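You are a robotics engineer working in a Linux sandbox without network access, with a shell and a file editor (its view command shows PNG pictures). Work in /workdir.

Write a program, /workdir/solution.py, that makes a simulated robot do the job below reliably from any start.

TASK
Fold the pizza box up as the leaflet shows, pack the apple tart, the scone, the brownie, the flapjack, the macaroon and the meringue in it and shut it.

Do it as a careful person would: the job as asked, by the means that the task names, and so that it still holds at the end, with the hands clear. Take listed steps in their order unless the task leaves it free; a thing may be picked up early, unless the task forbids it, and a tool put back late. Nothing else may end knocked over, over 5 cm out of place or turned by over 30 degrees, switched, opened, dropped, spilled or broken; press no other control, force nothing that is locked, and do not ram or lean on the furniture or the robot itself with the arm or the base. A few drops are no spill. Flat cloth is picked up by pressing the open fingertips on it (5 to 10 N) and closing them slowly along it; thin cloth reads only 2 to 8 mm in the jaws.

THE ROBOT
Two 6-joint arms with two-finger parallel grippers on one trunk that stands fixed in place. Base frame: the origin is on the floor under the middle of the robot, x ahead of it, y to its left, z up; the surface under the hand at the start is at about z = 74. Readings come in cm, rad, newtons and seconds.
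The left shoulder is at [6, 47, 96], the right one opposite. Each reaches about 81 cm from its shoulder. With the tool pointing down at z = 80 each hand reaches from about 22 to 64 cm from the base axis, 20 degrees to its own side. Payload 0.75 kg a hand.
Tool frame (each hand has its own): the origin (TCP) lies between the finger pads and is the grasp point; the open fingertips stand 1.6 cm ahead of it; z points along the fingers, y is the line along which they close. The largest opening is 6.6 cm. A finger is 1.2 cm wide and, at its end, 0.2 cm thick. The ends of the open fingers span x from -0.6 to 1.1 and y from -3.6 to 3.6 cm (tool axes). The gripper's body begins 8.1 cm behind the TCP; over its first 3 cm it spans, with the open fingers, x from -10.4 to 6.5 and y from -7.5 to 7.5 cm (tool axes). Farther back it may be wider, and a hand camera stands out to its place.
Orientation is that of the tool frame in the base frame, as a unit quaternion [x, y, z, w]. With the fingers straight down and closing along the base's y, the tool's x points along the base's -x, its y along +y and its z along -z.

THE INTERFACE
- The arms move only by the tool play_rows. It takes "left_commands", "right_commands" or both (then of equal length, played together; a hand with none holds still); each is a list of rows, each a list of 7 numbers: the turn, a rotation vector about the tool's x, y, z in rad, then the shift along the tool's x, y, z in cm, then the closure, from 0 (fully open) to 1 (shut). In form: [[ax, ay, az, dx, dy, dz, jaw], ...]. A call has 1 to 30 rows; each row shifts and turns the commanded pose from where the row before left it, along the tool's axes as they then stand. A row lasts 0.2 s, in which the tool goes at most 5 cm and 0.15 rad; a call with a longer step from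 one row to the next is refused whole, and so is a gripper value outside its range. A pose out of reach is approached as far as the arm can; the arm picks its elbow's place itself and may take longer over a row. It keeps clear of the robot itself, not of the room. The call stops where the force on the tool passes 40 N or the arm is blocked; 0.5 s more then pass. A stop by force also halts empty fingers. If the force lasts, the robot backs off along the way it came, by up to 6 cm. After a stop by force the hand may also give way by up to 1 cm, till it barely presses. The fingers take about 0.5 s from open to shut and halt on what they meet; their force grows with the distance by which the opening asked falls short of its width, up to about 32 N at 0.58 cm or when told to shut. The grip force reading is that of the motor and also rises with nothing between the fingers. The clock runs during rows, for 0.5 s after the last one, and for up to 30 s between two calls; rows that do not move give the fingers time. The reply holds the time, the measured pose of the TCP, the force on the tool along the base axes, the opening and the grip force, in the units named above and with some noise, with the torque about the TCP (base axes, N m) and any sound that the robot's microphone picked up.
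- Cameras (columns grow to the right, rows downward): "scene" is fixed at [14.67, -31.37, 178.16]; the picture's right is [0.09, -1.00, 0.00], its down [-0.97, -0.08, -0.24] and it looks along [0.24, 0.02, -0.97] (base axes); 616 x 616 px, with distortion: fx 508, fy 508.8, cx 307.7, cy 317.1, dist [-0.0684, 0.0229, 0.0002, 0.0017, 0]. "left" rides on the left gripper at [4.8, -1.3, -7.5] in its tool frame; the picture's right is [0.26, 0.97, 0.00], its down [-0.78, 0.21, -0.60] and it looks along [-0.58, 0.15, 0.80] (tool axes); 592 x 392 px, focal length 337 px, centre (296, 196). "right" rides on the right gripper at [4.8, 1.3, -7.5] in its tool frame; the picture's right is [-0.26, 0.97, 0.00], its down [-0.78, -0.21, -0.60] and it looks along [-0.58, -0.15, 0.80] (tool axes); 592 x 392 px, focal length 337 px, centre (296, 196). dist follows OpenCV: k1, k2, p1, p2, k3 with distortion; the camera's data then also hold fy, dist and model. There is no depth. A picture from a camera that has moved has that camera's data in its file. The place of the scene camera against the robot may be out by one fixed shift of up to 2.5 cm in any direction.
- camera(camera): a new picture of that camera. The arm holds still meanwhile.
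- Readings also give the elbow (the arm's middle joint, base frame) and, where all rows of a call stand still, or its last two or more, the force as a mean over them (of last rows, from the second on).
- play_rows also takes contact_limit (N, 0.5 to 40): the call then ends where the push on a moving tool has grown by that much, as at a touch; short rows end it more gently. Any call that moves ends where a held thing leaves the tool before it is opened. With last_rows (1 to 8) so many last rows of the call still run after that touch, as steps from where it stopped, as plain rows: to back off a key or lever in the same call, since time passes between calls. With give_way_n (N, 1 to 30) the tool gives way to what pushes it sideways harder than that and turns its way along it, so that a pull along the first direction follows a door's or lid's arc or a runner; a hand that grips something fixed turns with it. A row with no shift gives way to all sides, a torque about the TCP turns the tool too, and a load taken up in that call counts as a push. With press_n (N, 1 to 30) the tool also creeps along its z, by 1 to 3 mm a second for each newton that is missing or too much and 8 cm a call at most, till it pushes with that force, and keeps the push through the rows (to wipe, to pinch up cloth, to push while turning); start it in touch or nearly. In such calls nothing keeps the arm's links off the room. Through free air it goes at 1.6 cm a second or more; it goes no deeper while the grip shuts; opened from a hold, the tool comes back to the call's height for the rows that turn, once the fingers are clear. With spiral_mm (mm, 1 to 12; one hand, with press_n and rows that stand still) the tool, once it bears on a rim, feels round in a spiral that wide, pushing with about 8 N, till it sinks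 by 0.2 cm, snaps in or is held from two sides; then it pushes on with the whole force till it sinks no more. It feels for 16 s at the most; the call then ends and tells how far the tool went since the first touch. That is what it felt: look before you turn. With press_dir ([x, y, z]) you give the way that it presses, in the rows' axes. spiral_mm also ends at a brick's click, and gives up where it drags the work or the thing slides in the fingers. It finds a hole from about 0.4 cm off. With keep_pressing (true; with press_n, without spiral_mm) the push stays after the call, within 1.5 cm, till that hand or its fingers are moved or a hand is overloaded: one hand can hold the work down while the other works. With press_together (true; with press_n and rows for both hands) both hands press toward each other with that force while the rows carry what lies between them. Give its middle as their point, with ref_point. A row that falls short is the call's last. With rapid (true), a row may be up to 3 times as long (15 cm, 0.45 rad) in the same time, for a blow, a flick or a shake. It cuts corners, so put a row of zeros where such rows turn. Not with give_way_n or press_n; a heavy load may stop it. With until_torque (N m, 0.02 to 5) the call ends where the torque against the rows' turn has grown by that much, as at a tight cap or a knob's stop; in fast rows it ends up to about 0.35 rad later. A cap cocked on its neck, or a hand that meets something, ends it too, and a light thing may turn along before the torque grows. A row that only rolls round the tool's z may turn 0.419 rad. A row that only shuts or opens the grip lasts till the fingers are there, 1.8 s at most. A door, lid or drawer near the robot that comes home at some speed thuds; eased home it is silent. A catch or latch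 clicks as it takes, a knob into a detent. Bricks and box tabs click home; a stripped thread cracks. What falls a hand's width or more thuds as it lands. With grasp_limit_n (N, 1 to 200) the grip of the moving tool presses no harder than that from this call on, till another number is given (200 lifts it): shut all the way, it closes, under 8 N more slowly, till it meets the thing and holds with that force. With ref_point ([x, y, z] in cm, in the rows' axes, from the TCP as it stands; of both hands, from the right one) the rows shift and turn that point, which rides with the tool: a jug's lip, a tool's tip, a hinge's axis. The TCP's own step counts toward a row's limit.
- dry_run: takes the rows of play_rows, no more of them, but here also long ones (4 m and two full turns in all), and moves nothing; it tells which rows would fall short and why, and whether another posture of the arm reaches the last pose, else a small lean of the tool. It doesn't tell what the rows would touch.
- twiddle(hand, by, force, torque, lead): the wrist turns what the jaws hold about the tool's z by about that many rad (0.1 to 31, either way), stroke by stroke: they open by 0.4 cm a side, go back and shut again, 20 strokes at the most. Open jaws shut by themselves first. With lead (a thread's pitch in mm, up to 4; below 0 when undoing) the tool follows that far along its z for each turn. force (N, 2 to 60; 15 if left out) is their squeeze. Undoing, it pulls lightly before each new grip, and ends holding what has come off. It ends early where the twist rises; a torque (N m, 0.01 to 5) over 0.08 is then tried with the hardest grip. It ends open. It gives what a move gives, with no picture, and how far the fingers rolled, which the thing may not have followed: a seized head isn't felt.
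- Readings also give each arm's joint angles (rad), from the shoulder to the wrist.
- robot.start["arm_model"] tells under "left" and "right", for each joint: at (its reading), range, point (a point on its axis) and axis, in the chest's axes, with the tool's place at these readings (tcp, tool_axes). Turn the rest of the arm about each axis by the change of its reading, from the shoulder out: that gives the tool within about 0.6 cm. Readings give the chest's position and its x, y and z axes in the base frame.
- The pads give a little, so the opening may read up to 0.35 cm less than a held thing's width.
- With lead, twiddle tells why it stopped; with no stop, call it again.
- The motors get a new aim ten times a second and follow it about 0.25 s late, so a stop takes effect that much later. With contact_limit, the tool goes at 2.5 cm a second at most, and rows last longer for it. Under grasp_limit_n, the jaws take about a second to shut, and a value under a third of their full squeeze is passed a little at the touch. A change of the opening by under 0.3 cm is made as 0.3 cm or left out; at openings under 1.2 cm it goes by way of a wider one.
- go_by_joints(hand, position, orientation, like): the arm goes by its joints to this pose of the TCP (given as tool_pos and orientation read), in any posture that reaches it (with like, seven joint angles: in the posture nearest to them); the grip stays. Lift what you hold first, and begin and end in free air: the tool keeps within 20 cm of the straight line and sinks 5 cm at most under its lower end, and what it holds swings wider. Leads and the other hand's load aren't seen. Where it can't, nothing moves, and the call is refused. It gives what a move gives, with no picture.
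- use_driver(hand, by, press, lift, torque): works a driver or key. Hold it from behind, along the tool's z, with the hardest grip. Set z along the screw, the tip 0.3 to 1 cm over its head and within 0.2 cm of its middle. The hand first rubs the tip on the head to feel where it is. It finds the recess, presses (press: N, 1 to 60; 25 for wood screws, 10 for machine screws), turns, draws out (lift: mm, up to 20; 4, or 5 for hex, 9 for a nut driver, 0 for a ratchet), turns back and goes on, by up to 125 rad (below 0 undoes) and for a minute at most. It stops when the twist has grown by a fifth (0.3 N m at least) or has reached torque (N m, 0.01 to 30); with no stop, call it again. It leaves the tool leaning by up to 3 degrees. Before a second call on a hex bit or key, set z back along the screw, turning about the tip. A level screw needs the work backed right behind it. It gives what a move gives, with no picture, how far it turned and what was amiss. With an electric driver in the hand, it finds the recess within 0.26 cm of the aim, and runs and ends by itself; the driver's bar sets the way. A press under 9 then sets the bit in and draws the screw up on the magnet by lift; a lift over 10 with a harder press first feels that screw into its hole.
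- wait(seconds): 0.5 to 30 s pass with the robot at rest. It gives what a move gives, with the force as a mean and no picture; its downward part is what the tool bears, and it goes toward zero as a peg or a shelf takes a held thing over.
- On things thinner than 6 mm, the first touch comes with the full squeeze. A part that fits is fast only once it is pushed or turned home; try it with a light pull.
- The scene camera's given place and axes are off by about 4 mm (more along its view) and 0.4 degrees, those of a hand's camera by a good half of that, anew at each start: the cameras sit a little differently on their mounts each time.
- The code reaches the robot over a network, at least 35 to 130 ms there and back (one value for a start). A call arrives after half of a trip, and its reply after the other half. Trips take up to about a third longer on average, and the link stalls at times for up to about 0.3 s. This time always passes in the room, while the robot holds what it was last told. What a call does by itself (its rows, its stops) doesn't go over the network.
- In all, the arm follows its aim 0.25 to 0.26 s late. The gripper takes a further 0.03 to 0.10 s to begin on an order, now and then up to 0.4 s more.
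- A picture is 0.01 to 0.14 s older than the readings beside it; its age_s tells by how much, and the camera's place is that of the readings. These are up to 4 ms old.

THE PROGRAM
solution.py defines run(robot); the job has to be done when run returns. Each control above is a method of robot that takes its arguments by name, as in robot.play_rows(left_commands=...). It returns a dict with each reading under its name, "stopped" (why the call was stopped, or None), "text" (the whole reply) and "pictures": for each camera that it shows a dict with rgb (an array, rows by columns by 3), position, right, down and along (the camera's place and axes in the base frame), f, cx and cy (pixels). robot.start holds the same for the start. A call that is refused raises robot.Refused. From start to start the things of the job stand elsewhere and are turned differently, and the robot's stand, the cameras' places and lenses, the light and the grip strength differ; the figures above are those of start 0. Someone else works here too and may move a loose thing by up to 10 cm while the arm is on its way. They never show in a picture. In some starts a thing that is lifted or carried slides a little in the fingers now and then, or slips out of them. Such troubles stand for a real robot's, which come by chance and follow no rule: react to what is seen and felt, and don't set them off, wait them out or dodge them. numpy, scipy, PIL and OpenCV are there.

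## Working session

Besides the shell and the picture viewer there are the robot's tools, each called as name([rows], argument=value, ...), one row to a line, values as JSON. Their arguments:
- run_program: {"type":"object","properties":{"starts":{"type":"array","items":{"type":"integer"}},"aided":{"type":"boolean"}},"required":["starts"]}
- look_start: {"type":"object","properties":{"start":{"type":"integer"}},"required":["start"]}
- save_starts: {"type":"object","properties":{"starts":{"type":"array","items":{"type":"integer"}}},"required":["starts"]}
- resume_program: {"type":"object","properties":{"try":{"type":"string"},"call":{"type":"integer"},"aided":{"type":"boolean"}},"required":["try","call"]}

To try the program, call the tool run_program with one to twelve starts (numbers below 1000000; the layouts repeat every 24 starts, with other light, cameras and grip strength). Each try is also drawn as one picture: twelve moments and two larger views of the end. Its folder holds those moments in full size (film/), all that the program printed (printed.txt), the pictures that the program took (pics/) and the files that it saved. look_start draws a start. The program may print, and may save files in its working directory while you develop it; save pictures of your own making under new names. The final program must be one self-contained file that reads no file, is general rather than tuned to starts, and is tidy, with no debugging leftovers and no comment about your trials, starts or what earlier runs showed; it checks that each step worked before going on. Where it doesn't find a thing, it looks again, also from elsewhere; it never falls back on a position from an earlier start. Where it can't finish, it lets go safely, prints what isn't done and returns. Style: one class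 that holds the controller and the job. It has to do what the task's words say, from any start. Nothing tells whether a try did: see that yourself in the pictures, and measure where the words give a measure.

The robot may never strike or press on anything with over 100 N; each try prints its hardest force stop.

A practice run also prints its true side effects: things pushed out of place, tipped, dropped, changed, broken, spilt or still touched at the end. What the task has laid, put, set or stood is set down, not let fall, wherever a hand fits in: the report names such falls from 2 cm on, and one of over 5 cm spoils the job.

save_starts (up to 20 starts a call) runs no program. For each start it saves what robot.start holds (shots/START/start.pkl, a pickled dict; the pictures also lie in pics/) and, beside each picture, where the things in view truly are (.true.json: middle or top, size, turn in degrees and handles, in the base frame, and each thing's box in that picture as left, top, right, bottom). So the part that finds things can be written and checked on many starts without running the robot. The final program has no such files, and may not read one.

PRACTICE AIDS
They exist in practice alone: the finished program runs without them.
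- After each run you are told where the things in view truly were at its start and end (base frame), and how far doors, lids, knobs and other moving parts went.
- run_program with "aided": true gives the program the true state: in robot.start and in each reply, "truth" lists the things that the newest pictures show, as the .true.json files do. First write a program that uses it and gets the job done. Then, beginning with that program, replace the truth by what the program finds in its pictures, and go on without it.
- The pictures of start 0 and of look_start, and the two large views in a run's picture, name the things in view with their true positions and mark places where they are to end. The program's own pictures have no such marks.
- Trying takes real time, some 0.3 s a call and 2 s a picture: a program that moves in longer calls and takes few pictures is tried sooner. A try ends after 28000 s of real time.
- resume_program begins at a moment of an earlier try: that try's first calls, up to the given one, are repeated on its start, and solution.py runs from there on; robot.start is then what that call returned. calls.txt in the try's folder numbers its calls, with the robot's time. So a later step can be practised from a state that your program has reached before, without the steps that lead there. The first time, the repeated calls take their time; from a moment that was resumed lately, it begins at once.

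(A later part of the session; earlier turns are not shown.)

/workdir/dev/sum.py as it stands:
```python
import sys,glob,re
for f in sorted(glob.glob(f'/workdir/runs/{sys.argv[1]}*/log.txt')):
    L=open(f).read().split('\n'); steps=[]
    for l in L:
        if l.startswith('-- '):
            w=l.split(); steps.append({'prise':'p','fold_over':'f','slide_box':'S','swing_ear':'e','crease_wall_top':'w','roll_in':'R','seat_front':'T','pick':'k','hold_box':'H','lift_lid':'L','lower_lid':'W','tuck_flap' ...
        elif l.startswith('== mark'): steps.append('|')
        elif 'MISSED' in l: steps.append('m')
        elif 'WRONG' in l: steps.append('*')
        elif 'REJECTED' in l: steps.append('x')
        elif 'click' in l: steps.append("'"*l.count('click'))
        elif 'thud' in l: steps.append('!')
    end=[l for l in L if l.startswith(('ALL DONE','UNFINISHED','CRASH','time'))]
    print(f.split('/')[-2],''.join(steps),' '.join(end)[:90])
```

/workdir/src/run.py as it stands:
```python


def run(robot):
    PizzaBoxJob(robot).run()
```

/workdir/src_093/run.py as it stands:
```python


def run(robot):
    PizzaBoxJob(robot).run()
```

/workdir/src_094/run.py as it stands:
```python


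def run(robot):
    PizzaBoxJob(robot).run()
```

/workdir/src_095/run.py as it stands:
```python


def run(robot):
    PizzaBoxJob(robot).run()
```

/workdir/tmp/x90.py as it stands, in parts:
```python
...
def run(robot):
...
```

```bash
cd /workdir; python3 dev/sum.py 095; ls runs | tail -5; awk '/mark crease_front/{f=1} f' runs/095_start90/log.txt | grep -v "lever\|down inset\|folded\|relieve" | cut -c1-210 | head -120; python3 -m black --version; python3 -m pyflakes --version; python3 -m pycodestyle --version
```

```text
095_start73 |pppfffSpppff|ee|pppwwfp*p*|ffR''T|SeeSe|ppffppfffppf|kkkkkkk UNFINISHED not packed: apple tart time 1806.0
095_start76 |ppffSppff|ee|pppwfpp|ff*R''T|SexeSe|ppffppffppf|kkkkkkkkk|SHLWUP| ALL DONE time 1933.8
095_start79 |ppfffSppff|ee|pppwfppp|ffR''T|SexeSe|ppfppffppf|kkkkkkkkkkk|SHLWUP*| ALL DONE time 1906.4
095_start81 |ppfffSppfff|ee|pppwfp*p|ffRSfR''T|eee|pppppffppfppf|kkkkkkkkkk|SHLWUP| ALL DONE time 1959.0
095_start84 |ppfffSppff|ee|pppwfpffpp|ffR''T|See|pppfppffppf|kkkkkkk|SHLWUP| ALL DONE time 1915.4
095_start85 |ppfffSppfff|ee|pppwffpp|ff*R''T|SexeSe|ppffppffppf|kkkkkkkkkkk|SHLWUP*| ALL DONE time 1964.8
095_start86 |pppfffSpppfff|ee|pppwwfp*p|ff*R''T|SeeSe|ppffppffppf|kkkkkkkk|SHLWUP| ALL DONE time 1942.0
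095_start87 |ppfffSppff|ee|ppwfpp|ffR''T|SeeSe|ppfppffppf|kkkkkkkk|SHLWUP| ALL DONE time 1779.1
095_start88 |ppfffSppfff|ee|pppwfpwpp|SffR''T|SexeSe|ppffppffppf|kkkkkkkk|SHLWUP| ALL DONE time 1899.9
095_start89 |ppfffSpppff|ee|pppwwfpp|ffR''T|SeeSe|ppffppfffppf|kkkkkkkkk|SHLWUP| ALL DONE time 2007.8
095_start90 |p*pfffmSppfff|ee|ppwfpfp*p|ffRTTTTTTTTmTSfR UNFINISHED the front wall is not locked time 1249.8
095_start91 |ppfffSppfff|ee|pppwfp*p|ff*R''T|See|ppffppffppf|kkkkkkkkk|SHLWUP*| ALL DONE time 1917.1
095_start89
095_start90
095_start91
096_start90
097_start90
== mark crease_front at call 540, t=802.6
-- fold_over front wall 39.3 102 t=803
551 off: op 6.56/0 F[-1 0 -3] M[0. -0.1 -0. ] [0.3 1.7 6.7][0.3 -4.9 6.7] box 39.2,-50.6,184.1 Rs=84 Fw=48 Rfe=86 Wt=41 Ls=83 Iw=59 Lfe=85
-- fold_over front wall 50.0 102 t=821
562 off: op 6.60/0 F[0 0 -3] M[0. -0.1 -0. ] [0.1 2.1 6.8][-0. -4.5 6.9] box 39.1,-50.8,184.0 Rs=83 Fw=51 Rfe=86 Wt=41 Ls=83 Iw=59 Lfe=85
563 SCENE57 a0 q 0.79 n 180 err [-0.24  0.01] -0.1 Fw=50 Lid=0 
566 LOOK58 q 0.88 err [ 0.09 -0.13] -0.4 Fw=50/51 Iw=52/59 
-- roll_in t=841
571 on: op 4.99/0 F[1 0 1] M[-0. 0.1 -0. ] [6.5 -0.2 6.5][6.5 -4.6 4.2] box 39.1,-50.8,184.0 Rs=83 Fw=51 Rfe=86 Wt=45 Ls=83 Rbe=-42 Iw=59
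  [587] STOP row 4: the held thing left the tool; the commanded pose is now the mea
592 pinch: op 0.95/24 F[-2 0 1] M[-0.4 -0. -0. ] [6.3 0.7 2.8][6.3 -0.3 2.9] box 39.8,-54.9,185.4 z74.3 t1 Rs=92 Fw=90 Rfe=90 Wt=69 Ls=92 Rbe=-42 Iw=111
593 rocked: op 0.81/22 F[1 0 0] M[0.1 0.1 -0. ] [6.3 0.7 2.7][6.3 -0.2 2.7] box 39.8,-55.0,184.9 z74.3 t0 Rs=92 Fw=90 Rfe=90 Wt=63 Ls=92 Rbe=-42 Iw=116
594 bear 10: op 0.97/9 F[-1 0 1] M[-0.2 -0.1 -0. ] [6.3 0.7 2.6][6.3 -0.3 2.8] box 39.8,-54.9,184.8 z74.2 t1 Rs=92 Fw=90 Rfe=90 Wt=67 Ls=92 Rbe=-42 Iw=113
595 bear 18: op 0.99/10 F[2 0 8] M[-0.1 0.1 -0. ] [6.3 0.7 2.4][6.3 -0.3 2.5] box 39.7,-54.9,185.0 Rs=92 Fw=90 Rfe=90 Wt=68 Ls=92 Rbe=-42 Iw=112
596 bear 25: op 0.99/8 F[2 0 12] M[-0.1 -0. -0.1] [6.4 0.7 2.1][6.4 -0.3 2.2] box 39.7,-54.9,185.0 Rs=92 Fw=90 Rfe=90 Wt=69 Ls=92 Rbe=-42 Iw=111
597 bear 30: op 0.99/8 F[1 1 12] M[-0.1 0.2 -0. ] [6.5 0.7 1.7][6.5 -0.3 1.8] box 39.7,-54.9,185.0 Rs=92 Fw=90 Rfe=90 Wt=69 Ls=92 Rbe=-42 Iw=111
598 bear 30: op 0.99/8 F[4 0 13] M[-0.1 0. -0.1] [6.6 0.7 1.2][6.5 -0.3 1.3] box 39.7,-54.9,185.0 Rs=92 Fw=90 Rfe=90 Wt=70 Ls=92 Rbe=-42 Iw=111
599 bear 30: op 0.95/6 F[-8 0 24] M[0.2 -2.5 -0.3] [6.5 0.7 1.1][6.5 -0.2 1.2] box 39.8,-55.0,185.6 Rs=92 Fw=90 Rfe=90 Wt=70 Ls=92 Rbe=-42 Iw=110
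600 bear 30: op 0.99/8 F[5 0 23] M[-0. -1.3 -0.1] [6.5 0.7 1. ][6.5 -0.3 1.1] box 39.8,-55.0,185.6 Rs=92 Fw=90 Rfe=90 Wt=70 Ls=92 Rbe=-42 Iw=110
601 open: op 6.58/0 F[-4 -1 12] M[0.2 -1.7 -0.1] [6.6 3.5 0.7][6.4 -3. 1.5] box 39.8,-55.0,185.6 Rs=92 Fw=90 Rfe=90 Wt=70 Ls=92 Rbe=-42 Iw=108
602 off: op 6.58/0 F[-1 0 -2] M[0. -0.1 -0. ] [6.8 3.4 6.4][6.6 -3.1 7.2] box 39.8,-55.0,185.6 Rs=92 Fw=90 Rfe=90 Wt=70 Ls=92 Rbe=-42 Iw=108
604 SCENE59 a1 q 0.69 n 223 err [-0.56 -0.04] 0.3 Fw=90 Lid=0 
605 SCENE60 a0 q 0.69 n 224 err [-0.56 -0.04] 0.3 Fw=90 Lid=0 
608 LOOK61 q 0.61 err [ 0.11 -0.04] -0.5  
-- seat_front t=896
613 press 10: op 6.51/0 F[-3 0 12] M[-0. -0.3 -0. ] [-3.2 0.2 5.6][3.3 0.1 5.6] box 39.8,-55.0,185.6 Rs=92 Fw=90 Rfe=90 Wt=70 Ls=92 Rbe=-42 Iw=108
614 press 18: op 6.56/0 F[2 0 18] M[-0.1 0.7 0. ] [-3.3 0.2 5.6][3.3 0.1 5.6] box 39.8,-55.0,185.6 Rs=92 Fw=90 Rfe=90 Wt=70 Ls=92 Rbe=-42 Iw=108
615 press 26: op 6.51/0 F[4 0 20] M[-0.1 0.7 -0.1] [-3.2 0.2 5.6][3.3 0.1 5.6] box 39.8,-55.0,185.6 Rs=92 Fw=90 Rfe=90 Wt=70 Ls=92 Rbe=-42 Iw=108
616 press 31: op 6.51/0 F[1 0 26] M[-0.1 0.8 -0.1] [-3.3 0.2 5.6][3.3 0.2 5.5] box 39.8,-55.0,185.6 Rs=92 Fw=90 Rfe=90 Wt=70 Ls=92 Rbe=-42 Iw=108
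617 press 31: op 6.53/0 F[2 0 31] M[-0.2 1.1 -0. ] [-3.3 0.3 5.6][3.3 0.2 5.5] box 39.8,-55.0,185.6 Rs=92 Fw=90 Rfe=90 Wt=70 Ls=92 Rbe=-42 Iw=108
619 off: op 6.58/0 F[0 0 -2] M[-0. -0.1 0. ] [-3.5 0.3 9.5][3.1 0.3 9.4] box 39.9,-55.0,185.4 Rs=92 Fw=90 Rfe=90 Wt=70 Ls=92 Iw=108 Lbe=-34
622 SCENE62 a1 q 0.70 n 226 err [-0.6  -0.05] 0.6 Fw=90 Lid=0 
623 SCENE63 a0 q 0.70 n 225 err [-0.6  -0.05] 0.6 Fw=90 Lid=0 
626 LOOK64 q 0.58 err [ 0.11 -0.04] -0.5  
-- seat_front t=924
631 press 10: op 6.51/0 F[-2 0 14] M[-0. -0.1 -0. ] [-3.3 0.4 5.6][3.3 0.3 5.6] box 39.9,-55.0,185.4 Rs=92 Fw=90 Rfe=90 Wt=70 Ls=92 Rbe=-42 Iw=108
632 press 18: op 6.51/0 F[1 0 16] M[-0. 0.2 -0. ] [-3.2 0.3 5.6][3.3 0.3 5.6] box 39.9,-55.0,185.4 Rs=92 Fw=90 Rfe=90 Wt=70 Ls=92 Rbe=-42 Iw=108
633 press 26: op 6.51/0 F[2 0 22] M[-0. 0.1 -0. ] [-3.2 0.4 5.6][3.3 0.3 5.6] box 39.9,-55.0,185.4 Rs=92 Fw=90 Rfe=90 Wt=70 Ls=92 Rbe=-42 Iw=107
634 press 31: op 6.51/0 F[4 -1 31] M[-0.1 0.9 -0. ] [-3.3 0.4 5.6][3.3 0.3 5.5] box 39.9,-55.0,185.4 Rs=92 Fw=90 Rfe=90 Wt=70 Ls=92 Rbe=-42 Iw=107
635 press 31: op 6.51/0 F[0 0 26] M[0. 0.4 -0. ] [-3.2 0.4 5.6][3.3 0.3 5.6] box 39.9,-55.0,185.4 Rs=92 Fw=90 Rfe=90 Wt=70 Ls=92 Rbe=-42 Iw=107
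637 off: op 6.58/0 F[-1 1 -1] M[0. -0.1 0. ] [-3.4 0.3 9.6][3.2 0.2 9.5] box 40.0,-55.0,185.3 Rs=92 Fw=90 Rfe=90 Wt=70 Ls=92 Iw=107 Lbe=-34
640 SCENE65 a1 q 0.70 n 226 err [-0.58 -0.05] 0.3 Fw=90 Lid=0 
641 SCENE66 a0 q 0.69 n 224 err [-0.58 -0.05] 0.3 Fw=90 Lid=0 
644 LOOK67 q 0.58 err [ 0.12 -0.07] -0.6  
-- seat_front t=952
649 press 10: op 6.49/0 F[-2 0 14] M[-0. -0.4 -0. ] [-3.2 0.3 5.6][3.3 0.2 5.6] box 40.0,-55.0,185.3 Rs=92 Fw=90 Rfe=90 Wt=70 Ls=92 Rbe=-42 Iw=107
650 press 18: op 6.51/0 F[3 0 15] M[-0. 0.1 -0. ] [-3.2 0.3 5.6][3.3 0.2 5.6] box 40.0,-55.0,185.3 Rs=92 Fw=90 Rfe=90 Wt=70 Ls=92 Rbe=-42 Iw=107
651 press 26: op 6.51/0 F[3 0 19] M[-0.1 0.3 0. ] [-3.2 0.3 5.6][3.3 0.2 5.6] box 40.0,-55.0,185.3 Rs=92 Fw=90 Rfe=90 Wt=70 Ls=92 Rbe=-42 Iw=107
652 press 31: op 6.51/0 F[3 1 31] M[-0.2 1.2 -0. ] [-3.2 0.3 5.5][3.3 0.2 5.5] box 40.0,-55.0,185.3 Rs=92 Fw=90 Rfe=90 Wt=71 Ls=92 Rbe=-42 Iw=106
653 press 31: op 6.51/0 F[0 0 26] M[0. 0.2 0. ] [-3.2 0.3 5.6][3.3 0.2 5.5] box 40.0,-55.0,185.4 Rs=92 Fw=90 Rfe=90 Wt=71 Ls=92 Rbe=-42 Iw=106
655 off: op 6.58/0 F[-1 0 -3] M[0. -0.1 -0. ] [-3.1 0.3 9.4][3.5 0.2 9.4] box 40.0,-55.0,185.3 Rs=92 Fw=90 Rfe=90 Wt=70 Ls=92 Rbe=-42 Iw=106
658 SCENE68 a1 q 0.70 n 228 err [-0.57 -0.05] 0.3 Fw=90 Lid=0 
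659 SCENE69 a0 q 0.69 n 225 err [-0.58 -0.05] 0.3 Fw=90 Lid=0 
662 LOOK70 q 0.57 err [ 0.14 -0.02] -0.5  
-- seat_front t=980
666 press 10: op 6.58/0 F[1 0 15] M[-0. 0.6 -0. ] [-3.4 0.4 5.6][3.2 0.3 5.6] box 40.0,-55.0,185.3 Rs=92 Fw=90 Rfe=90 Wt=70 Ls=92 Iw=106 Lbe=-34
667 press 18: op 6.53/0 F[0 0 15] M[-0. 0.3 -0. ] [-3.4 0.3 5.6][3.2 0.3 5.6] box 40.0,-55.0,185.3 Rs=92 Fw=90 Rfe=90 Wt=70 Ls=92 Iw=106 Lbe=-34
668 press 26: op 6.53/0 F[4 0 23] M[-0.1 0.8 -0. ] [-3.4 0.3 5.6][3.1 0.3 5.5] box 40.0,-55.0,185.3 Rs=92 Fw=90 Rfe=90 Wt=71 Ls=92 Iw=106 Lbe=-34
669 press 31: op 6.53/0 F[1 0 27] M[-0.1 0.8 -0. ] [-3.4 0.3 5.6][3.1 0.3 5.5] box 40.0,-55.0,185.3 Rs=92 Fw=90 Rfe=90 Wt=71 Ls=92 Iw=106 Lbe=-34
670 press 31: op 6.53/0 F[1 0 30] M[-0.1 1. -0.1] [-3.4 0.3 5.6][3.1 0.3 5.5] box 40.0,-55.0,185.3 Rs=92 Fw=90 Rfe=90 Wt=71 Ls=92 Iw=106 Lbe=-34
672 off: op 6.58/0 F[-1 0 -3] M[0. -0.1 -0. ] [-3.5 0.3 9.5][3.1 0.3 9.4] box 40.1,-55.0,185.1 Rs=92 Fw=90 Rfe=90 Wt=70 Ls=92 Iw=106 Lbe=-34
675 SCENE71 a1 q 0.69 n 225 err [-0.63 -0.04] 0.5 Fw=90 Lid=0 
676 SCENE72 a0 q 0.69 n 226 err [-0.63 -0.03] 0.5 Fw=90 Lid=0 
679 LOOK73 q 0.55 err [ 0.04 -0.02] -0.4  
-- seat_front t=1008
684 press 10: op 6.53/0 F[0 0 14] M[-0. -0.5 0. ] [-3.1 0.2 5.6][3.4 0.1 5.6] box 40.1,-55.0,185.1 Rs=92 Fw=90 Rfe=90 Wt=70 Ls=92 Rbe=-42 Iw=106
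685 press 18: op 6.56/0 F[0 -1 17] M[0. -0.7 -0. ] [-3.1 0.2 5.6][3.5 0.1 5.6] box 40.1,-55.0,185.1 Rs=92 Fw=90 Rfe=90 Wt=70 Ls=92 Rbe=-42 Iw=106
686 press 26: op 6.58/0 F[1 0 21] M[0. -0.7 -0. ] [-3.1 0.2 5.5][3.5 0.1 5.6] box 40.1,-55.0,185.1 Rs=92 Fw=90 Rfe=90 Wt=70 Ls=92 Rbe=-42 Iw=105
687 press 31: op 6.56/0 F[3 0 34] M[-0.1 -0. -0.1] [-3.1 0.2 5.5][3.5 0.1 5.5] box 40.1,-55.0,185.1 Rs=92 Fw=90 Rfe=90 Wt=71 Ls=92 Rbe=-42 Iw=105
688 press 31: op 6.56/0 F[0 0 31] M[-0.1 -0.2 -0.1] [-3.1 0.2 5.5][3.5 0.1 5.5] box 40.1,-55.0,185.1 Rs=92 Fw=90 Rfe=90 Wt=71 Ls=92 Rbe=-42 Iw=105
690 off: op 6.58/0 F[0 0 -2] M[-0. -0.1 -0. ] [-3.1 0.1 9.6][3.5 0.1 9.6] box 40.1,-55.0,185.0 Rs=92 Fw=90 Rfe=90 Wt=70 Ls=92 Rbe=-42 Iw=106
693 SCENE74 a1 q 0.69 n 221 err [-0.59 -0.01] 0.5 Fw=90 Lid=0 
694 SCENE75 a0 q 0.69 n 223 err [-0.6 -0. ] 0.5 Fw=90 Lid=0 
697 LOOK76 q 0.59 err [ 0.08 -0.02] -0.4  
-- seat_front t=1036
701 press 10: op 6.49/0 F[-1 1 15] M[0. -0.4 0. ] [-3.2 0.2 5.6][3.2 0.2 5.6] box 40.1,-55.0,185.0 Rs=92 Fw=90 Rfe=90 Wt=70 Ls=92 Rbe=-42 Iw=105
702 press 18: op 6.53/0 F[0 1 16] M[0. -0.6 -0. ] [-3.2 0.2 5.6][3.3 0.2 5.6] box 40.1,-55.0,185.0 Rs=92 Fw=90 Rfe=90 Wt=70 Ls=92 Rbe=-42 Iw=105
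703 press 26: op 6.56/0 F[3 0 24] M[-0.1 -0. -0. ] [-3.3 0.3 5.6][3.3 0.2 5.5] box 40.1,-55.0,185.0 Rs=92 Fw=90 Rfe=90 Wt=71 Ls=92 Rbe=-42 Iw=105
704 press 31: op 6.56/0 F[2 0 30] M[-0.1 0.6 -0.1] [-3.3 0.3 5.6][3.3 0.2 5.5] box 40.1,-55.0,185.0 Rs=92 Fw=90 Rfe=90 Wt=71 Ls=92 Rbe=-42 Iw=105
705 press 31: op 6.56/0 F[-1 0 31] M[-0.1 0.5 -0. ] [-3.3 0.3 5.6][3.3 0.2 5.5] box 40.1,-55.0,185.0 Rs=92 Fw=90 Rfe=90 Wt=71 Ls=92 Rbe=-42 Iw=104
707 off: op 6.58/0 F[0 0 -2] M[-0. -0.1 0. ] [-3.3 0.2 9.6][3.2 0.2 9.6] box 40.1,-55.0,185.0 Rs=92 Fw=90 Rfe=90 Wt=70 Ls=92 Iw=104 Lbe=-34
710 SCENE77 a1 q 0.69 n 221 err [-0.58 -0.01] 0.5 Fw=90 Lid=0 
711 SCENE78 a0 q 0.69 n 221 err [-0.59 -0.01] 0.5 Fw=90 Lid=0 
714 LOOK79 q 0.60 err [0.11 0.  ] -0.5  
-- seat_front t=1063
718 press 10: op 6.51/0 F[-3 0 13] M[-0. -0.4 0. ] [-3.3 0.2 5.6][3.3 0.1 5.6] box 40.1,-55.0,185.0 Rs=92 Fw=89 Rfe=90 Wt=71 Ls=92 Rbe=-42 Iw=104
719 press 18: op 6.56/0 F[1 0 17] M[0. -0.5 -0. ] [-3.3 0.2 5.6][3.3 0.1 5.6] box 40.1,-55.0,185.0 Rs=92 Fw=89 Rfe=90 Wt=71 Ls=92 Rbe=-42 Iw=104
720 press 26: op 6.56/0 F[3 0 23] M[-0. -0.4 -0. ] [-3.3 0.2 5.5][3.3 0.1 5.5] box 40.1,-55.0,185.0 Rs=92 Fw=89 Rfe=90 Wt=71 Ls=92 Rbe=-42 Iw=103
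721 press 31: op 6.56/0 F[2 0 26] M[-0. -0.4 -0. ] [-3.3 0.2 5.5][3.3 0.1 5.5] box 40.1,-55.0,185.0 Rs=92 Fw=89 Rfe=90 Wt=71 Ls=92 Rbe=-42 Iw=103
722 press 31: op 6.56/0 F[2 1 28] M[-0. -0.2 -0. ] [-3.3 0.2 5.5][3.3 0.1 5.5] box 40.1,-55.0,185.0 Rs=92 Fw=89 Rfe=90 Wt=72 Ls=92 Rbe=-42 Iw=103
724 off: op 6.58/0 F[0 -1 -1] M[0. -0.1 0. ] [-3.4 0.2 9.3][3.2 0.2 9.3] box 40.1,-55.0,185.0 Rs=92 Fw=89 Rfe=90 Wt=71 Ls=92 Iw=103 Lbe=-34
727 SCENE80 a1 q 0.70 n 224 err [-0.57 -0.  ] 0.5 Fw=90 Lid=0 
728 SCENE81 a0 q 0.69 n 222 err [-0.58 -0.01] 0.5 Fw=90 Lid=0 
731 LOOK82 q 0.52 err [0.07 0.  ] -0.5  
-- seat_front t=1090
735 press 10: op 6.49/0 F[-2 0 13] M[0. -0.3 -0. ] [-3.2 0.3 5.6][3.3 0.3 5.6] box 40.1,-55.0,185.0 Rs=92 Fw=89 Rfe=90 Wt=72 Ls=92 Rbe=-42 Iw=102
736 press 18: op 6.51/0 F[0 0 17] M[-0. -0.1 -0. ] [-3.2 0.3 5.6][3.3 0.3 5.6] box 40.1,-55.0,185.0 Rs=92 Fw=89 Rfe=90 Wt=72 Ls=92 Rbe=-42 Iw=102
737 press 26: op 6.51/0 F[6 0 23] M[-0. 0.5 -0. ] [-3.2 0.3 5.6][3.4 0.3 5.5] box 40.1,-55.0,185.0 Rs=92 Fw=89 Rfe=90 Wt=72 Ls=92 Rbe=-42 Iw=101
738 press 31: op 6.51/0 F[1 0 23] M[-0. 0.3 -0. ] [-3.2 0.3 5.6][3.3 0.3 5.5] box 40.1,-55.0,185.0 Rs=92 Fw=89 Rfe=90 Wt=72 Ls=92 Rbe=-42 Iw=101
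739 press 31: op 6.51/0 F[2 0 30] M[-0.1 1. -0.1] [-3.2 0.3 5.5][3.3 0.3 5.5] box 40.1,-55.0,185.0 Rs=92 Fw=89 Rfe=90 Wt=73 Ls=92 Rbe=-42 Iw=100
741 off: op 6.58/0 F[-1 0 -2] M[-0. -0.1 0. ] [-3.3 0.4 9.5][3.3 0.3 9.4] box 40.2,-55.0,185.1 Rs=92 Fw=89 Rfe=90 Wt=72 Ls=92 Rbe=-42 Iw=100
744 SCENE83 a1 q 0.70 n 223 err [-0.6 -0. ] 0.3 Fw=90 Lid=0 
745 SCENE84 a0 q 0.70 n 225 err [-0.61 -0.01] 0.3 Fw=90 Lid=0 
748 LOOK85 q 0.49 err [ 0.13 -0.02] -0.6  MISSED
749 SCENE86 a0 q 0.82 n 241 err [-0.55 -0.01] 0.3 Fw=90 Lid=0 
752 LOOK87 q 0.76 err [0.16 0.1 ] -0.8  
-- seat_front t=1122
756 press 10: op 6.51/0 F[-3 -1 15] M[0. -0.4 -0. ] [-3.2 0.1 5.6][3.3 -0. 5.6] box 40.2,-55.0,185.1 Rs=92 Fw=89 Rfe=90 Wt=73 Ls=92 Rbe=-42 Iw=100
757 press 18: op 6.53/0 F[0 0 18] M[-0. -0.5 -0. ] [-3.2 0.1 5.5][3.3 -0. 5.6] box 40.2,-55.0,185.1 Rs=92 Fw=89 Rfe=90 Wt=73 Ls=92 Rbe=-42 Iw=100
758 press 26: op 6.56/0 F[0 1 27] M[0. -1. -0.] [-3.2 0.1 5.5][3.4 0. 5.5] box 40.2,-55.0,185.1 Rs=92 Fw=89 Rfe=90 Wt=73 Ls=92 Rbe=-42 Iw=99
759 press 31: op 6.53/0 F[0 0 28] M[-0. -0.9 -0. ] [-3.2 0.1 5.5][3.3 0. 5.5] box 40.2,-55.0,185.1 Rs=92 Fw=89 Rfe=90 Wt=74 Ls=92 Rbe=-42 Iw=99
760 press 31: op 6.58/0 F[0 0 32] M[-0. -1.2 0. ] [-3.2 0.1 5.5][3.4 0. 5.5] box 40.2,-55.0,185.1 Rs=92 Fw=89 Rfe=90 Wt=74 Ls=92 Rbe=-42 Iw=98
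762 off: op 6.58/0 F[1 0 -2] M[-0. -0.1 -0. ] [-3.3 0.1 9.5][3.3 -0. 9.6] box 40.2,-55.0,185.1 Rs=92 Fw=52 Rfe=88 Wt=51 Ls=92 Rbe=-42 Iw=64
765 SCENE88 a1 q 0.79 n 267 err [-0.33 -0.04] -0.1 Fw=50 Lid=0 
766 SCENE89 a0 q 0.66 n 142 err [-0.65 -0.04] 0.6 Fw=50 Lid=0 
769 LOOK90 q 0.68 err [0.07 0.15] -0.6 Fw=54/52 
771 SCENE91 a1 q 0.78 n 237 err [-0.25  0.1 ] -0.3 Fw=54 Lid=0 
-- slide_box right side 42 -44 180 t=1150
774 astride: op 4.18/0 F[1 0 1] M[0. 0.1 0. ] [-1.7 3.7 2.9][2.4 3.7 2.8] box 40.2,-55.0,185.1 Rs=92 Fw=52 Rfe=88 Wt=51 Ls=92 Rbe=-42 Iw=64
775 gripped: op 0.20/29 F[1 0 1] M[0.2 0.1 -0. ] [0.1 3.7 2.8][0.3 3.7 2.8] box 40.0,-55.0,185.1 Rs=89 Fw=52 Rfe=86 Wt=51 Ls=92 Rbe=-42 Iw=64
python3.13: No module named black
python3.13: No module named pyflakes
python3.13: No module named pycodestyle
```

```bash
cd /workdir; grep -h "bear\|click\|^-- \|off:" runs/096*/log.txt | cut -c1-200 | head -60; ls runs/095_start90; head -c 1500 runs/095_start90/calls.txt
```

```text
594 bear 10: op 0.95/10 F[-2 0 2] M[-0.1 -0.2 0. ] [6.3 0.7 2.6][6.3 -0.2 2.7] box 39.8,-55.0,185.1 z74.2 t1 Rs=92 Fw=90 Rfe=90 Wt=67 Ls=92 Rbe=-42 Iw=113 Lfe=90
595 bear 18: op 0.97/9 F[3 0 8] M[-0.1 0.1 -0.1] [6.3 0.7 2.4][6.3 -0.3 2.5] box 39.7,-55.0,185.1 Rs=92 Fw=90 Rfe=90 Wt=68 Ls=92 Rbe=-42 Iw=112 Lfe=90
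596 bear 25: op 0.99/8 F[2 1 13] M[-0.2 0.2 -0. ] [6.4 0.7 2.2][6.4 -0.3 2.3] box 39.7,-55.0,185.1 Rs=92 Fw=90 Rfe=90 Wt=69 Ls=92 Rbe=-42 Iw=111 Lfe=90
597 bear 30: op 0.99/9 F[1 0 13] M[-0.1 0.2 -0. ] [6.5 0.7 1.7][6.4 -0.3 1.8] box 39.7,-55.0,185.1 Rs=92 Fw=90 Rfe=90 Wt=69 Ls=92 Rbe=-42 Iw=111 Lfe=90
598 bear 30: op 0.99/8 F[2 1 13] M[-0.1 0.2 -0. ] [6.5 0.7 1.2][6.5 -0.3 1.3] box 39.7,-55.0,185.1 Rs=92 Fw=90 Rfe=90 Wt=70 Ls=92 Rbe=-42 Iw=110 Lfe=90
599 bear 30: op 0.95/6 F[-5 -1 25] M[0.2 -2.1 -0.4] [6.5 0.7 1.1][6.4 -0.2 1.2] box 39.7,-55.0,185.2 Rs=92 Fw=90 Rfe=90 Wt=70 Ls=92 Rbe=-42 Iw=110 Lfe=90
600 bear 30: op 0.99/8 F[2 -1 24] M[0. -1.5 -0.3] [6.5 0.7 1. ][6.4 -0.3 1.2] box 39.7,-55.0,185.2 Rs=92 Fw=90 Rfe=90 Wt=70 Ls=92 Rbe=-42 Iw=110 Lfe=90
  [601] !! heard: click, click
601 bear 30: op 1.14/10 F[-3 2 24] M[-0.2 -2.6 -0.2] [6.4 0.7 0.9][6.4 -0.4 1.1] box 39.7,-55.0,185.4 Rs=92 Fw=90 Rfe=90 Wt=80 Ls=92 Rbe=-42 Iw=101 Lfe=90
calls.txt
film
film.png
log.txt
looks.pkl
mark_crease_front.pkl
mark_fold_ears_front.pkl
mark_fold_sides.pkl
mark_take_bearings.pkl
pics
printed.txt
solution.py
1 2.6 s play_rows
2 6.8 s play_rows
3 6.8 s camera
4 10.3 s play_rows
5 11.3 s wait
6 11.4 s camera
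7 15.7 s play_rows
8 16.8 s wait
9 16.8 s camera
10 23.1 s play_rows
11 24.1 s wait
12 24.2 s camera
13 30.5 s play_rows
14 31.5 s wait
15 31.6 s camera
16 35.3 s play_rows
17 36.4 s wait
18 36.4 s camera
19 38.5 s play_rows
20 39.6 s wait
21 39.6 s camera
22 44.7 s play_rows
23 45.8 s wait
24 45.8 s camera
25 52.4 s play_rows
26 53.4 s wait
27 53.5 s camera
28 58.7 s play_rows
29 59.8 s wait
30 59.8 s camera
31 64.3 s play_rows
32 64.4 s camera
33 65.9 s wait
34 66.0 s camera
35 72.1 s play_rows
36 73.1 s wait
37 73.2 s camera
38 75.2 s play_rows
39 76.0 s play_rows
40 76.9 s play_rows
41 78.1 s play_rows
42 79.4 s play_rows
43 80.6 s play_rows
44 81.8 s play_rows
45 82.9 s play_rows
46 84.1 s play_rows
47 85.2 s play_rows
48 86.4 s play_rows
49 87.6 s play_rows
50 88.9 s play_rows
51 90.0 s play_rows
52 91.2 s play_rows
53 92.4 s play_rows
54 93.5 s play_rows
55 94.9 s play_rows
56 96.3 s play_rows
57 97.6 s play_rows
58 99.0 s play_rows
59 100.5 s play_rows
60 102.1 s play_rows
61 103.7 s play_rows
62 104.8 s play_rows
63 106.8 s play_rows
64 108.0 s play_rows
65 108.0 s camera
66 110.1 s play_rows
67 111.1 s wait
68 111.2 s camera
69 113.3 s play_rows
70 114.1 s play_rows
71 115.0 s play_rows
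72 116.2 s play_rows
73 117.5 s play_rows
74 118.7 s play_rows
75 119.9 s play_rows
76 121.0 s play_rows
77 122.2 s play_rows
78 123.4 s play_rows
79 124.5 s play_rows
80 125.9 s play_
```

```bash
cd /workdir; mkdir -p final; python3 - <<'E'
import glob,re
src=''.join(open(f).read() for f in sorted(glob.glob('src/[a-z]_*.py')))+open('src/run.py').read()
L=[l for l in src.split('\n') if not re.match(r'\s*self\.(tell\(|_debug|origin =)',l)]
open('final/job.py','w').write('\n'.join(L))
compile('\n'.join(L),'x','exec')
print(len(L), sum(len(l)>120 for l in L), sum(len(l)>130 for l in L))
for i,l in enumerate(L,1):
    if len(l)>120: print(i,len(l),l)
E
cat tmp/x90.py; cat dev/V.py | head -30
```

```text
1600 73 22
29 121 BEARING = ((10, 7), (18, 0), (25, 0), (30, 0), (30, 0), (30, -3), (30, 3), (30, 3), (30, 3), (30, -6), (30, -4), (32, 7),
32 128 LID_SHAPES = [{"back wall": wall, "lid": lid, "flap": 85.0} for wall, lid in ((88, 94), (82, 70), (74, 60), (66, 52), (53, 54))]
104 121     lean = math.atan2(radius, wrist[2]) - math.acos((UPPER_ARM ** 2 + span ** 2 - FOREARM ** 2) / (2 * UPPER_ARM * span))
161 124         return (np.linalg.norm(np.cross(rays[:, None], balls[:, :3] - camera), axis=-1) < balls[:, 3] + 2).any(axis=1).sum()
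192 125                                     tuple((sign * x, y) for x, y in outline)) for side, sign in (("right", 1), ("left", -1))}
198 132     **pair("front ear", "{} side", (9.65, -9.82), -90, (9.95, -9.82), (14.5, -9.82), (14.5, -13.9), (13.4, -15.85), (9.95, -15.85)),
199 123     **pair("back ear", "{} side", (9.65, 9.82), 90, (9.95, 9.82), (14.5, 9.82), (14.5, 13.65), (13.4, 15.6), (9.95, 15.6)),
244 123               for count in [math.ceil(np.linalg.norm(end - start) / spacing)] for part in (np.arange(count) + 0.5) / count]
284 126     """The box as one picture shows it, and the edge points that were found: on the box, in the picture, and their normals."""
299 126     """A pastry's shape and its colour: the logarithms of its brightness, red / green and green / blue against the table's."""
328 130         return [(turn(UP, self.yaw + out) @ vec(deep / 2, wide * part, 0), self.yaw + out) for part in np.linspace(-0.38, 0.38, 6)
329 125                 for out, deep, wide in ((0, length, width), (90, width, length), (180, length, width), (270, width, length))]
368 121         self.parking = {hand: parking_poses(hand, vec(*self.reading["pictures"]["scene"]["position"])) for hand in HANDS}
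462 121                 command = self.command_for(strained, hand) if bias is None else forward_kinematics(strained + bias, hand)
553 123         """A picture of a point, taken with the hand's axes as given and the fingertips this high; None if out of reach."""
583 121                 inside = ((start + way * distance[:, None]) @ normals.T <= np.sum(corners * normals, axis=1)).all(axis=1)
592 134         """The rim points that show as edges: their numbers, flat places, pixels and normals, and which have the table behind them."""
616 132         dark = ((red < np.nanpercentile(red, 85) - 1.05) & (layers[..., 0] < np.nanpercentile(layers[..., 0], 85))).astype(np.uint8)
617 122         fingers = cv2.dilate(cv2.morphologyEx(dark, cv2.MORPH_OPEN, np.ones((9, 9), np.uint8)), np.ones((9, 9), np.uint8))
624 123         profile = np.mean([sample(layers, (pixels + side * normals[:, ::-1] * (1, -1))[:, None] + steps * normals[:, None])
656 121             found = best - reach + np.clip((after - before) / np.maximum(4 * peak - 2 * before - 2 * after, 1e-3), -1, 1)
679 126         """The box's exact pose, and the angles of the free creases within their ranges, from a picture of a hand's camera."""
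680 125         layers, angles, doubt = self.edge_layers(view), self.angles, vec(0.25, 0.25, 0.08, 0.15, 0.15, 0.6, *[5] * len(free))
681 121         pose = self.fit_box(view, focus, (turn(UP, self.yaw), self.centre), angles, [], doubt[:6], (10, 6, 4), free).pose
688 124         """Measures the box anew, looking at its point (x, y) along the heading facing (in its own frame) or from elsewhere.
716 122         ground = self.centre + np.stack([*np.meshgrid(steps, steps, indexing="ij"), np.zeros((len(steps),) * 2)], axis=-1)
723 121         rays = [seen.rays((pixels + side * normals * seen.f / np.linalg.norm(seen.place))[used]) for side in (-0.8, 0.8)]
741 130         """Looks for the box with the scene camera, in whichever of the guessed shapes fits best; returns the picture and the fit.
757 122             fit = max(fits, key=lambda fit: self.agreement(view.seen_from(*fit.pose), self.edge_layers(view), fit.angles))
769 128         return max((self.fit_box(view, self.fingertip(0, hand), (turn(UP, self.yaw), self.centre + off), self.angles, [], doubt,
770 126                                  (40, 24, 12, 6, 4, 4)) for off in ([0 * X] if count else NEAR)), key=lambda fit: fit.quality)
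779 126             gaps = [np.sum((self.mount[hand]._replace(**self.camera_pose(q, hand, errors)).seen_from(*pose).pixels(fit.points)
781 138             return np.concatenate([*(np.arcsinh(gap) / 2 for gap in gaps), unknown[:-3], unknown[-3:] / (2 if hand == "right" else 0.01)])
787 125             view = self.view_of(focus, lean @ turn(UP, roll) @ DOWN, hand, (24, 15, 20, 13)[number % 4] if sightings else 26)
814 124             self.calibrate("right", 8, ((0, 12), (0, -14), (8, 14), (-8, -12), (8, -12), (-8, 14), (0, 30)), self.sight_box)
889 124         """The angle at which the outer finger holds a panel: by its edge or, once it leans past the finger, by its face."""
896 122         """Raises a flat or low panel: one fingertip pins the card behind the crease, the other lifts the panel's edge."""
905 125             down, squeeze = np.interp(stage, (16, 40, 70), (28, 21, 16)), np.interp(stage, (14, 24, 36, 56), (19, 15, 10, 6))
926 130         while level and rolled < most - 1 and not self.overloaded() and (self.reading["right_gripper_force"] > 2.5 or angle > 15):
933 134             self.pivot(out, -outer, push, roll=roll, closing=self.opening() - np.clip(0.07 * missing, 0.35, 0.8), grasp_limit_n=pinch)
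945 125         self.move(self.finger_aim(tip + 0.4 * UP, axes, -outer, OPEN), self.finger_aim(tip, axes, -outer, OPEN, 5), step=0.8)
959 133                 return width * cosd(fold - roll) + CARD / 2 * sind(fold - roll) + (rise - CARD / 2) * sind(roll) + inset * cosd(roll)
984 123         """Takes a standing side by its faces and slides the box to a place, turning it only once it is well on its way."""
990 126         above, astride = (self.finger_aim(hinge + rolled @ UP * radius, axes, 0, wide) for radius in (width + 1, width - 2.1))
1017 124             axes = turn(np.cross(reach, up), raised) @ np.column_stack([finger * reach, np.cross(-up, finger * reach), -up])
1036 123         for chunk in ([angle], *np.array_split(folds[1:], 5), [to] * 8, *np.array_split(np.linspace(to, rest, 11)[1:], 2)):
1042 124         """Creases the narrow wall top: with the front wall pinned, the outer fingertip drags the standing inner wall up."""
1058 134             if most < 13 or first - self.opening() > 0.5 or self.overloaded() or (hinge - self.fingertip(-outer)) @ out < inset - 0.7:
1067 126         """Drags the front wall upright by the foot of the inner wall, rolls that down over the ears and pushes its tabs home.
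1070 130         The hand leans along the wall, so that its body can bear on the wall top while the jaws hold the tabs over their slots."""
1076 141             return self.finger_aim(hinge - inward * out + UP * (height + heel), turn(np.cross(out, UP), -roll) @ axes, -outer, opening, push)
1086 130                 self.persist(leading(inward, height - lower * np.interp(height, (4.7, 6), (0, 1)), opening, roll, push), step=0.4)
1135 135         self.look(*self.on_box(hinge if standing else hinge + 2 * out)[:2], facing, free, slant=turn(np.cross(out, UP), 24 * standing))
1252 122         ground = near + np.stack([*np.meshgrid(steps, steps, indexing="ij"), np.full((len(steps),) * 2, height)], axis=-1)
1269 132         edges = [np.tanh(np.linalg.norm(slopes[0] * cosd(out) + slopes[1] * sind(out), axis=-1) / 0.6) for out in range(0, 180, 15)]
1270 123         edges = [cv2.GaussianBlur(edge - 0.5 * edges[number - 6], (0, 0), 0.1 / cell) for number, edge in enumerate(edges)]
1281 149         misfit = (gap[..., 0] / 0.3) ** 2 + (gap @ way / (0.06 + 0.2 * tint @ way)) ** 2 + (gap @ np.cross(X, way) / (0.05 + 0.07 * tint @ way)) ** 2
1284 140             scores = mean_at((edges[round(out / 15) % 12], point) for point, out in Pastry(kind, near, yaw).rim()) / (1 + (misfit / 7) ** 2)
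1293 131         best = self.match_pastry(view, table, kind, rough.spot, 0.5, 0.07, (0,) if kind.round else rough.yaw + np.arange(-8, 9, 2))
1345 134                 [(pastry.yaw + quarter, pastry.kind.width if quarter % 180 else pastry.kind.length) for quarter in (0, 90, 180, 270)])
1350 138                     fingers = [pastry.spot + axes @ vec(0, side * min(OPEN, width + 2) / 2, -back) for side in (-1, 1) for back in (0, 3)]
1351 139                     room = min([self.loose[other].distance(finger) for other in self.loose if other != name for finger in fingers] + [2.0])
1353 147                     found.append(Grasp(tilt + 20 * (2 - room) ** 2 + askew / 15 + 12 * (width > 5) + 4 * (hand == "left"), hand, jaw, tilt, width))
1387 128             stages = [(self.centre + 19 * unit((start - self.centre) * (1, 1, 0)) + (start[2] - TABLE) * UP, 3.2), (place, 6.2)]
1406 122         """Puts a pastry in the box or, if it lies too far off for that, nearer to it; tells whether all went as meant."""
1424 139                  for axes in [self.grasp_axes(facing(spot), grasp.tilt)] if self.reachable(self.grasp_place(spot, axes), axes, grasp.hand)]
1434 140             self.move(aim(vec(*place[:2], self.grasp_place(vec(0, 0, TABLE + CARD), axes)[2]), axes), hand=hand, step=0.8, contact_limit=12)
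1441 132         self.calibrate("left", 6, [self.on_box(pastry.spot)[:2] for pastry in self.loose.values()] or [(0, 0)], self.sight_pastries)
1443 124             name = min(self.loose, key=lambda name: np.linalg.norm(self.loose[name].spot - shoulder("right")), default=None)
1457 127         """The point that far along the lid and inward from it, with the back wall and the lid at these angles to the table."""
1482 135             return self.finger_aim(self.on_lid(0.9 * slope, slope, 19.37, x=-2) - radius * axes[:, 2], axes @ turn(Y, -24), 0, opening,
1490 136             self.persist(*(holding(slope, np.interp(slope, (0, 20, 70, 100), (0, 8, 12, 24)), pull=np.interp(slope, (10, 30), (0, 1.5)))
1500 127             return self.finger_aim(self.on_lid(min(np.interp(slope, (30, 110), (30, 90)), slope), slope, along, -0.35 - clear),
def begin(robot):
    d=make(robot); d.robot.n=593
    d.centre,d.yaw=vec(39.8,-55.0,TABLE),184.9
    d.angles.update(dict.fromkeys(FRONT,90.0)); d.closure['right']=1.0; d.command.pop('right'); d.was['right']=d.joints(); d.rebase('right')
    hinge,out,_=d.crease('front wall'); d.tell('start')
    d.pivot(out,0,0*UP,closing=OPEN,gain=1,grasp_limit_n=200); d.tell('open'); d.shift(7*UP); d.tell('off')
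    d.angles.update(dict(zip(FRONT,(52.,50.,44.)))); d.find_box(); d.look_along("front wall", {"front wall": (39, 63)})
    return d
def run(robot):
    d=begin(robot)
    n=[0]; f=d.roll_in
    def g():
        n[0]+=1
        if n[0]>3: raise Unfinished('enough')
        f()
    d.roll_in=g
    try: d.lock_front()
    except Unfinished as e: log(e)
import sys,glob,json; sys.path.insert(0,'/workdir/dev')
exec(''.join(open(f).read() for f in sorted(glob.glob('/workdir/src/[a-z]_*.py'))))
from vis0 import load
from PIL import Image
np.set_printoptions(precision=2,suppress=True,linewidth=200)
J=PizzaBoxJob.__new__(PizzaBoxJob)
FLAT=dict.fromkeys(PANELS,0.0)
def box_truth(things):
    T={t['name']:t for t in things}; b=T['pizza box']; c=vec(*b['centre'][:2],TABLE); yaw=b['yaw']
    P={'right side':(9.65,0),'left side':(-9.65,0),'front wall':(0,-10.17),'back wall':(0,10.16)}
    if all(abs(t.get('now',0))<1 for t in things): P.update({'wall top':(0,-15.17),'inner wall':(0,-15.84),'right back ear':(12.22,9.82),'right front ear':(12.22,-9.82),'left back ear':(-12.22,9.82),'left front ear':(-12.22,-9.82)})
    pr=[(vec(*P[k],0),vec(*T['pizza box '+k]['pivot'][:2],TABLE)) for k in P if 'pizza box '+k in T]+[(vec(0,0,0),c)]
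    if len(pr)>2:
        a=np.array([p[0] for p in pr]); w=np.array([p[1] for p in pr]); a0,w0=a.mean(0),w.mean(0); a=a-a0; w=w-w0
        yaw=math.degrees(math.atan2((a[:,0]*w[:,1]-a[:,1]*w[:,0]).sum(),(a[:,:2]*w[:,:2]).sum())); c=w0-turn(UP,yaw)@a0
    return c,yaw
def tips_of(view,hand):
    m=mirror(hand); C=np.column_stack([unit(vec(-0.26*m,0.97,0)),unit(vec(-0.78,-0.21*m,-0.6)),unit(vec(-0.58,-0.15*m,0.8))])
    R=view.axes@np.linalg.inv(C); return view.place+R@(vec(0,0,TIP)-vec(4.8,1.3*m,-7.5))
def overlay(view,text='',s=1):
    im=np.clip(np.exp(view.colours)-6,0,255).astype(np.uint8); im=cv2.resize(im,None,fx=s,fy=s,interpolation=cv2.INTER_CUBIC)
    for p,n,t,c,m in zip(*J._debug[:5]):
        cv2.circle(im,tuple(np.round((p+.5)*s*16-8).astype(int).tolist()),20,(90,90,255) if not c else ((0,220,0) if t else (0,255,255)) if m else (255,0,0),-1,cv2.LINE_AA,4)
    for k,l in enumerate(text.split('\n')): cv2.putText(im,l,(4,im.shape[0]-6-14*k),0,0.42,(255,255,0),1)
    return im
def sheet(ims,cols,out='/workdir/tmp/m.png',s=1):
    h=max(i.shape[0] for i in ims); w=max(i.shape[1] for i in ims); M=np.zeros((h*-(-len(ims)//cols),w*cols,3),np.uint8)
    for k,i in enumerate(ims): M[k//cols*h:k//cols*h+i.shape[0],k%cols*w:k%cols*w+i.shape[1]]=i
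    Image.fromarray(cv2.resize(M,None,fx=s,fy=s,interpolation=cv2.INTER_AREA)).save(out)
import pickle,time
```

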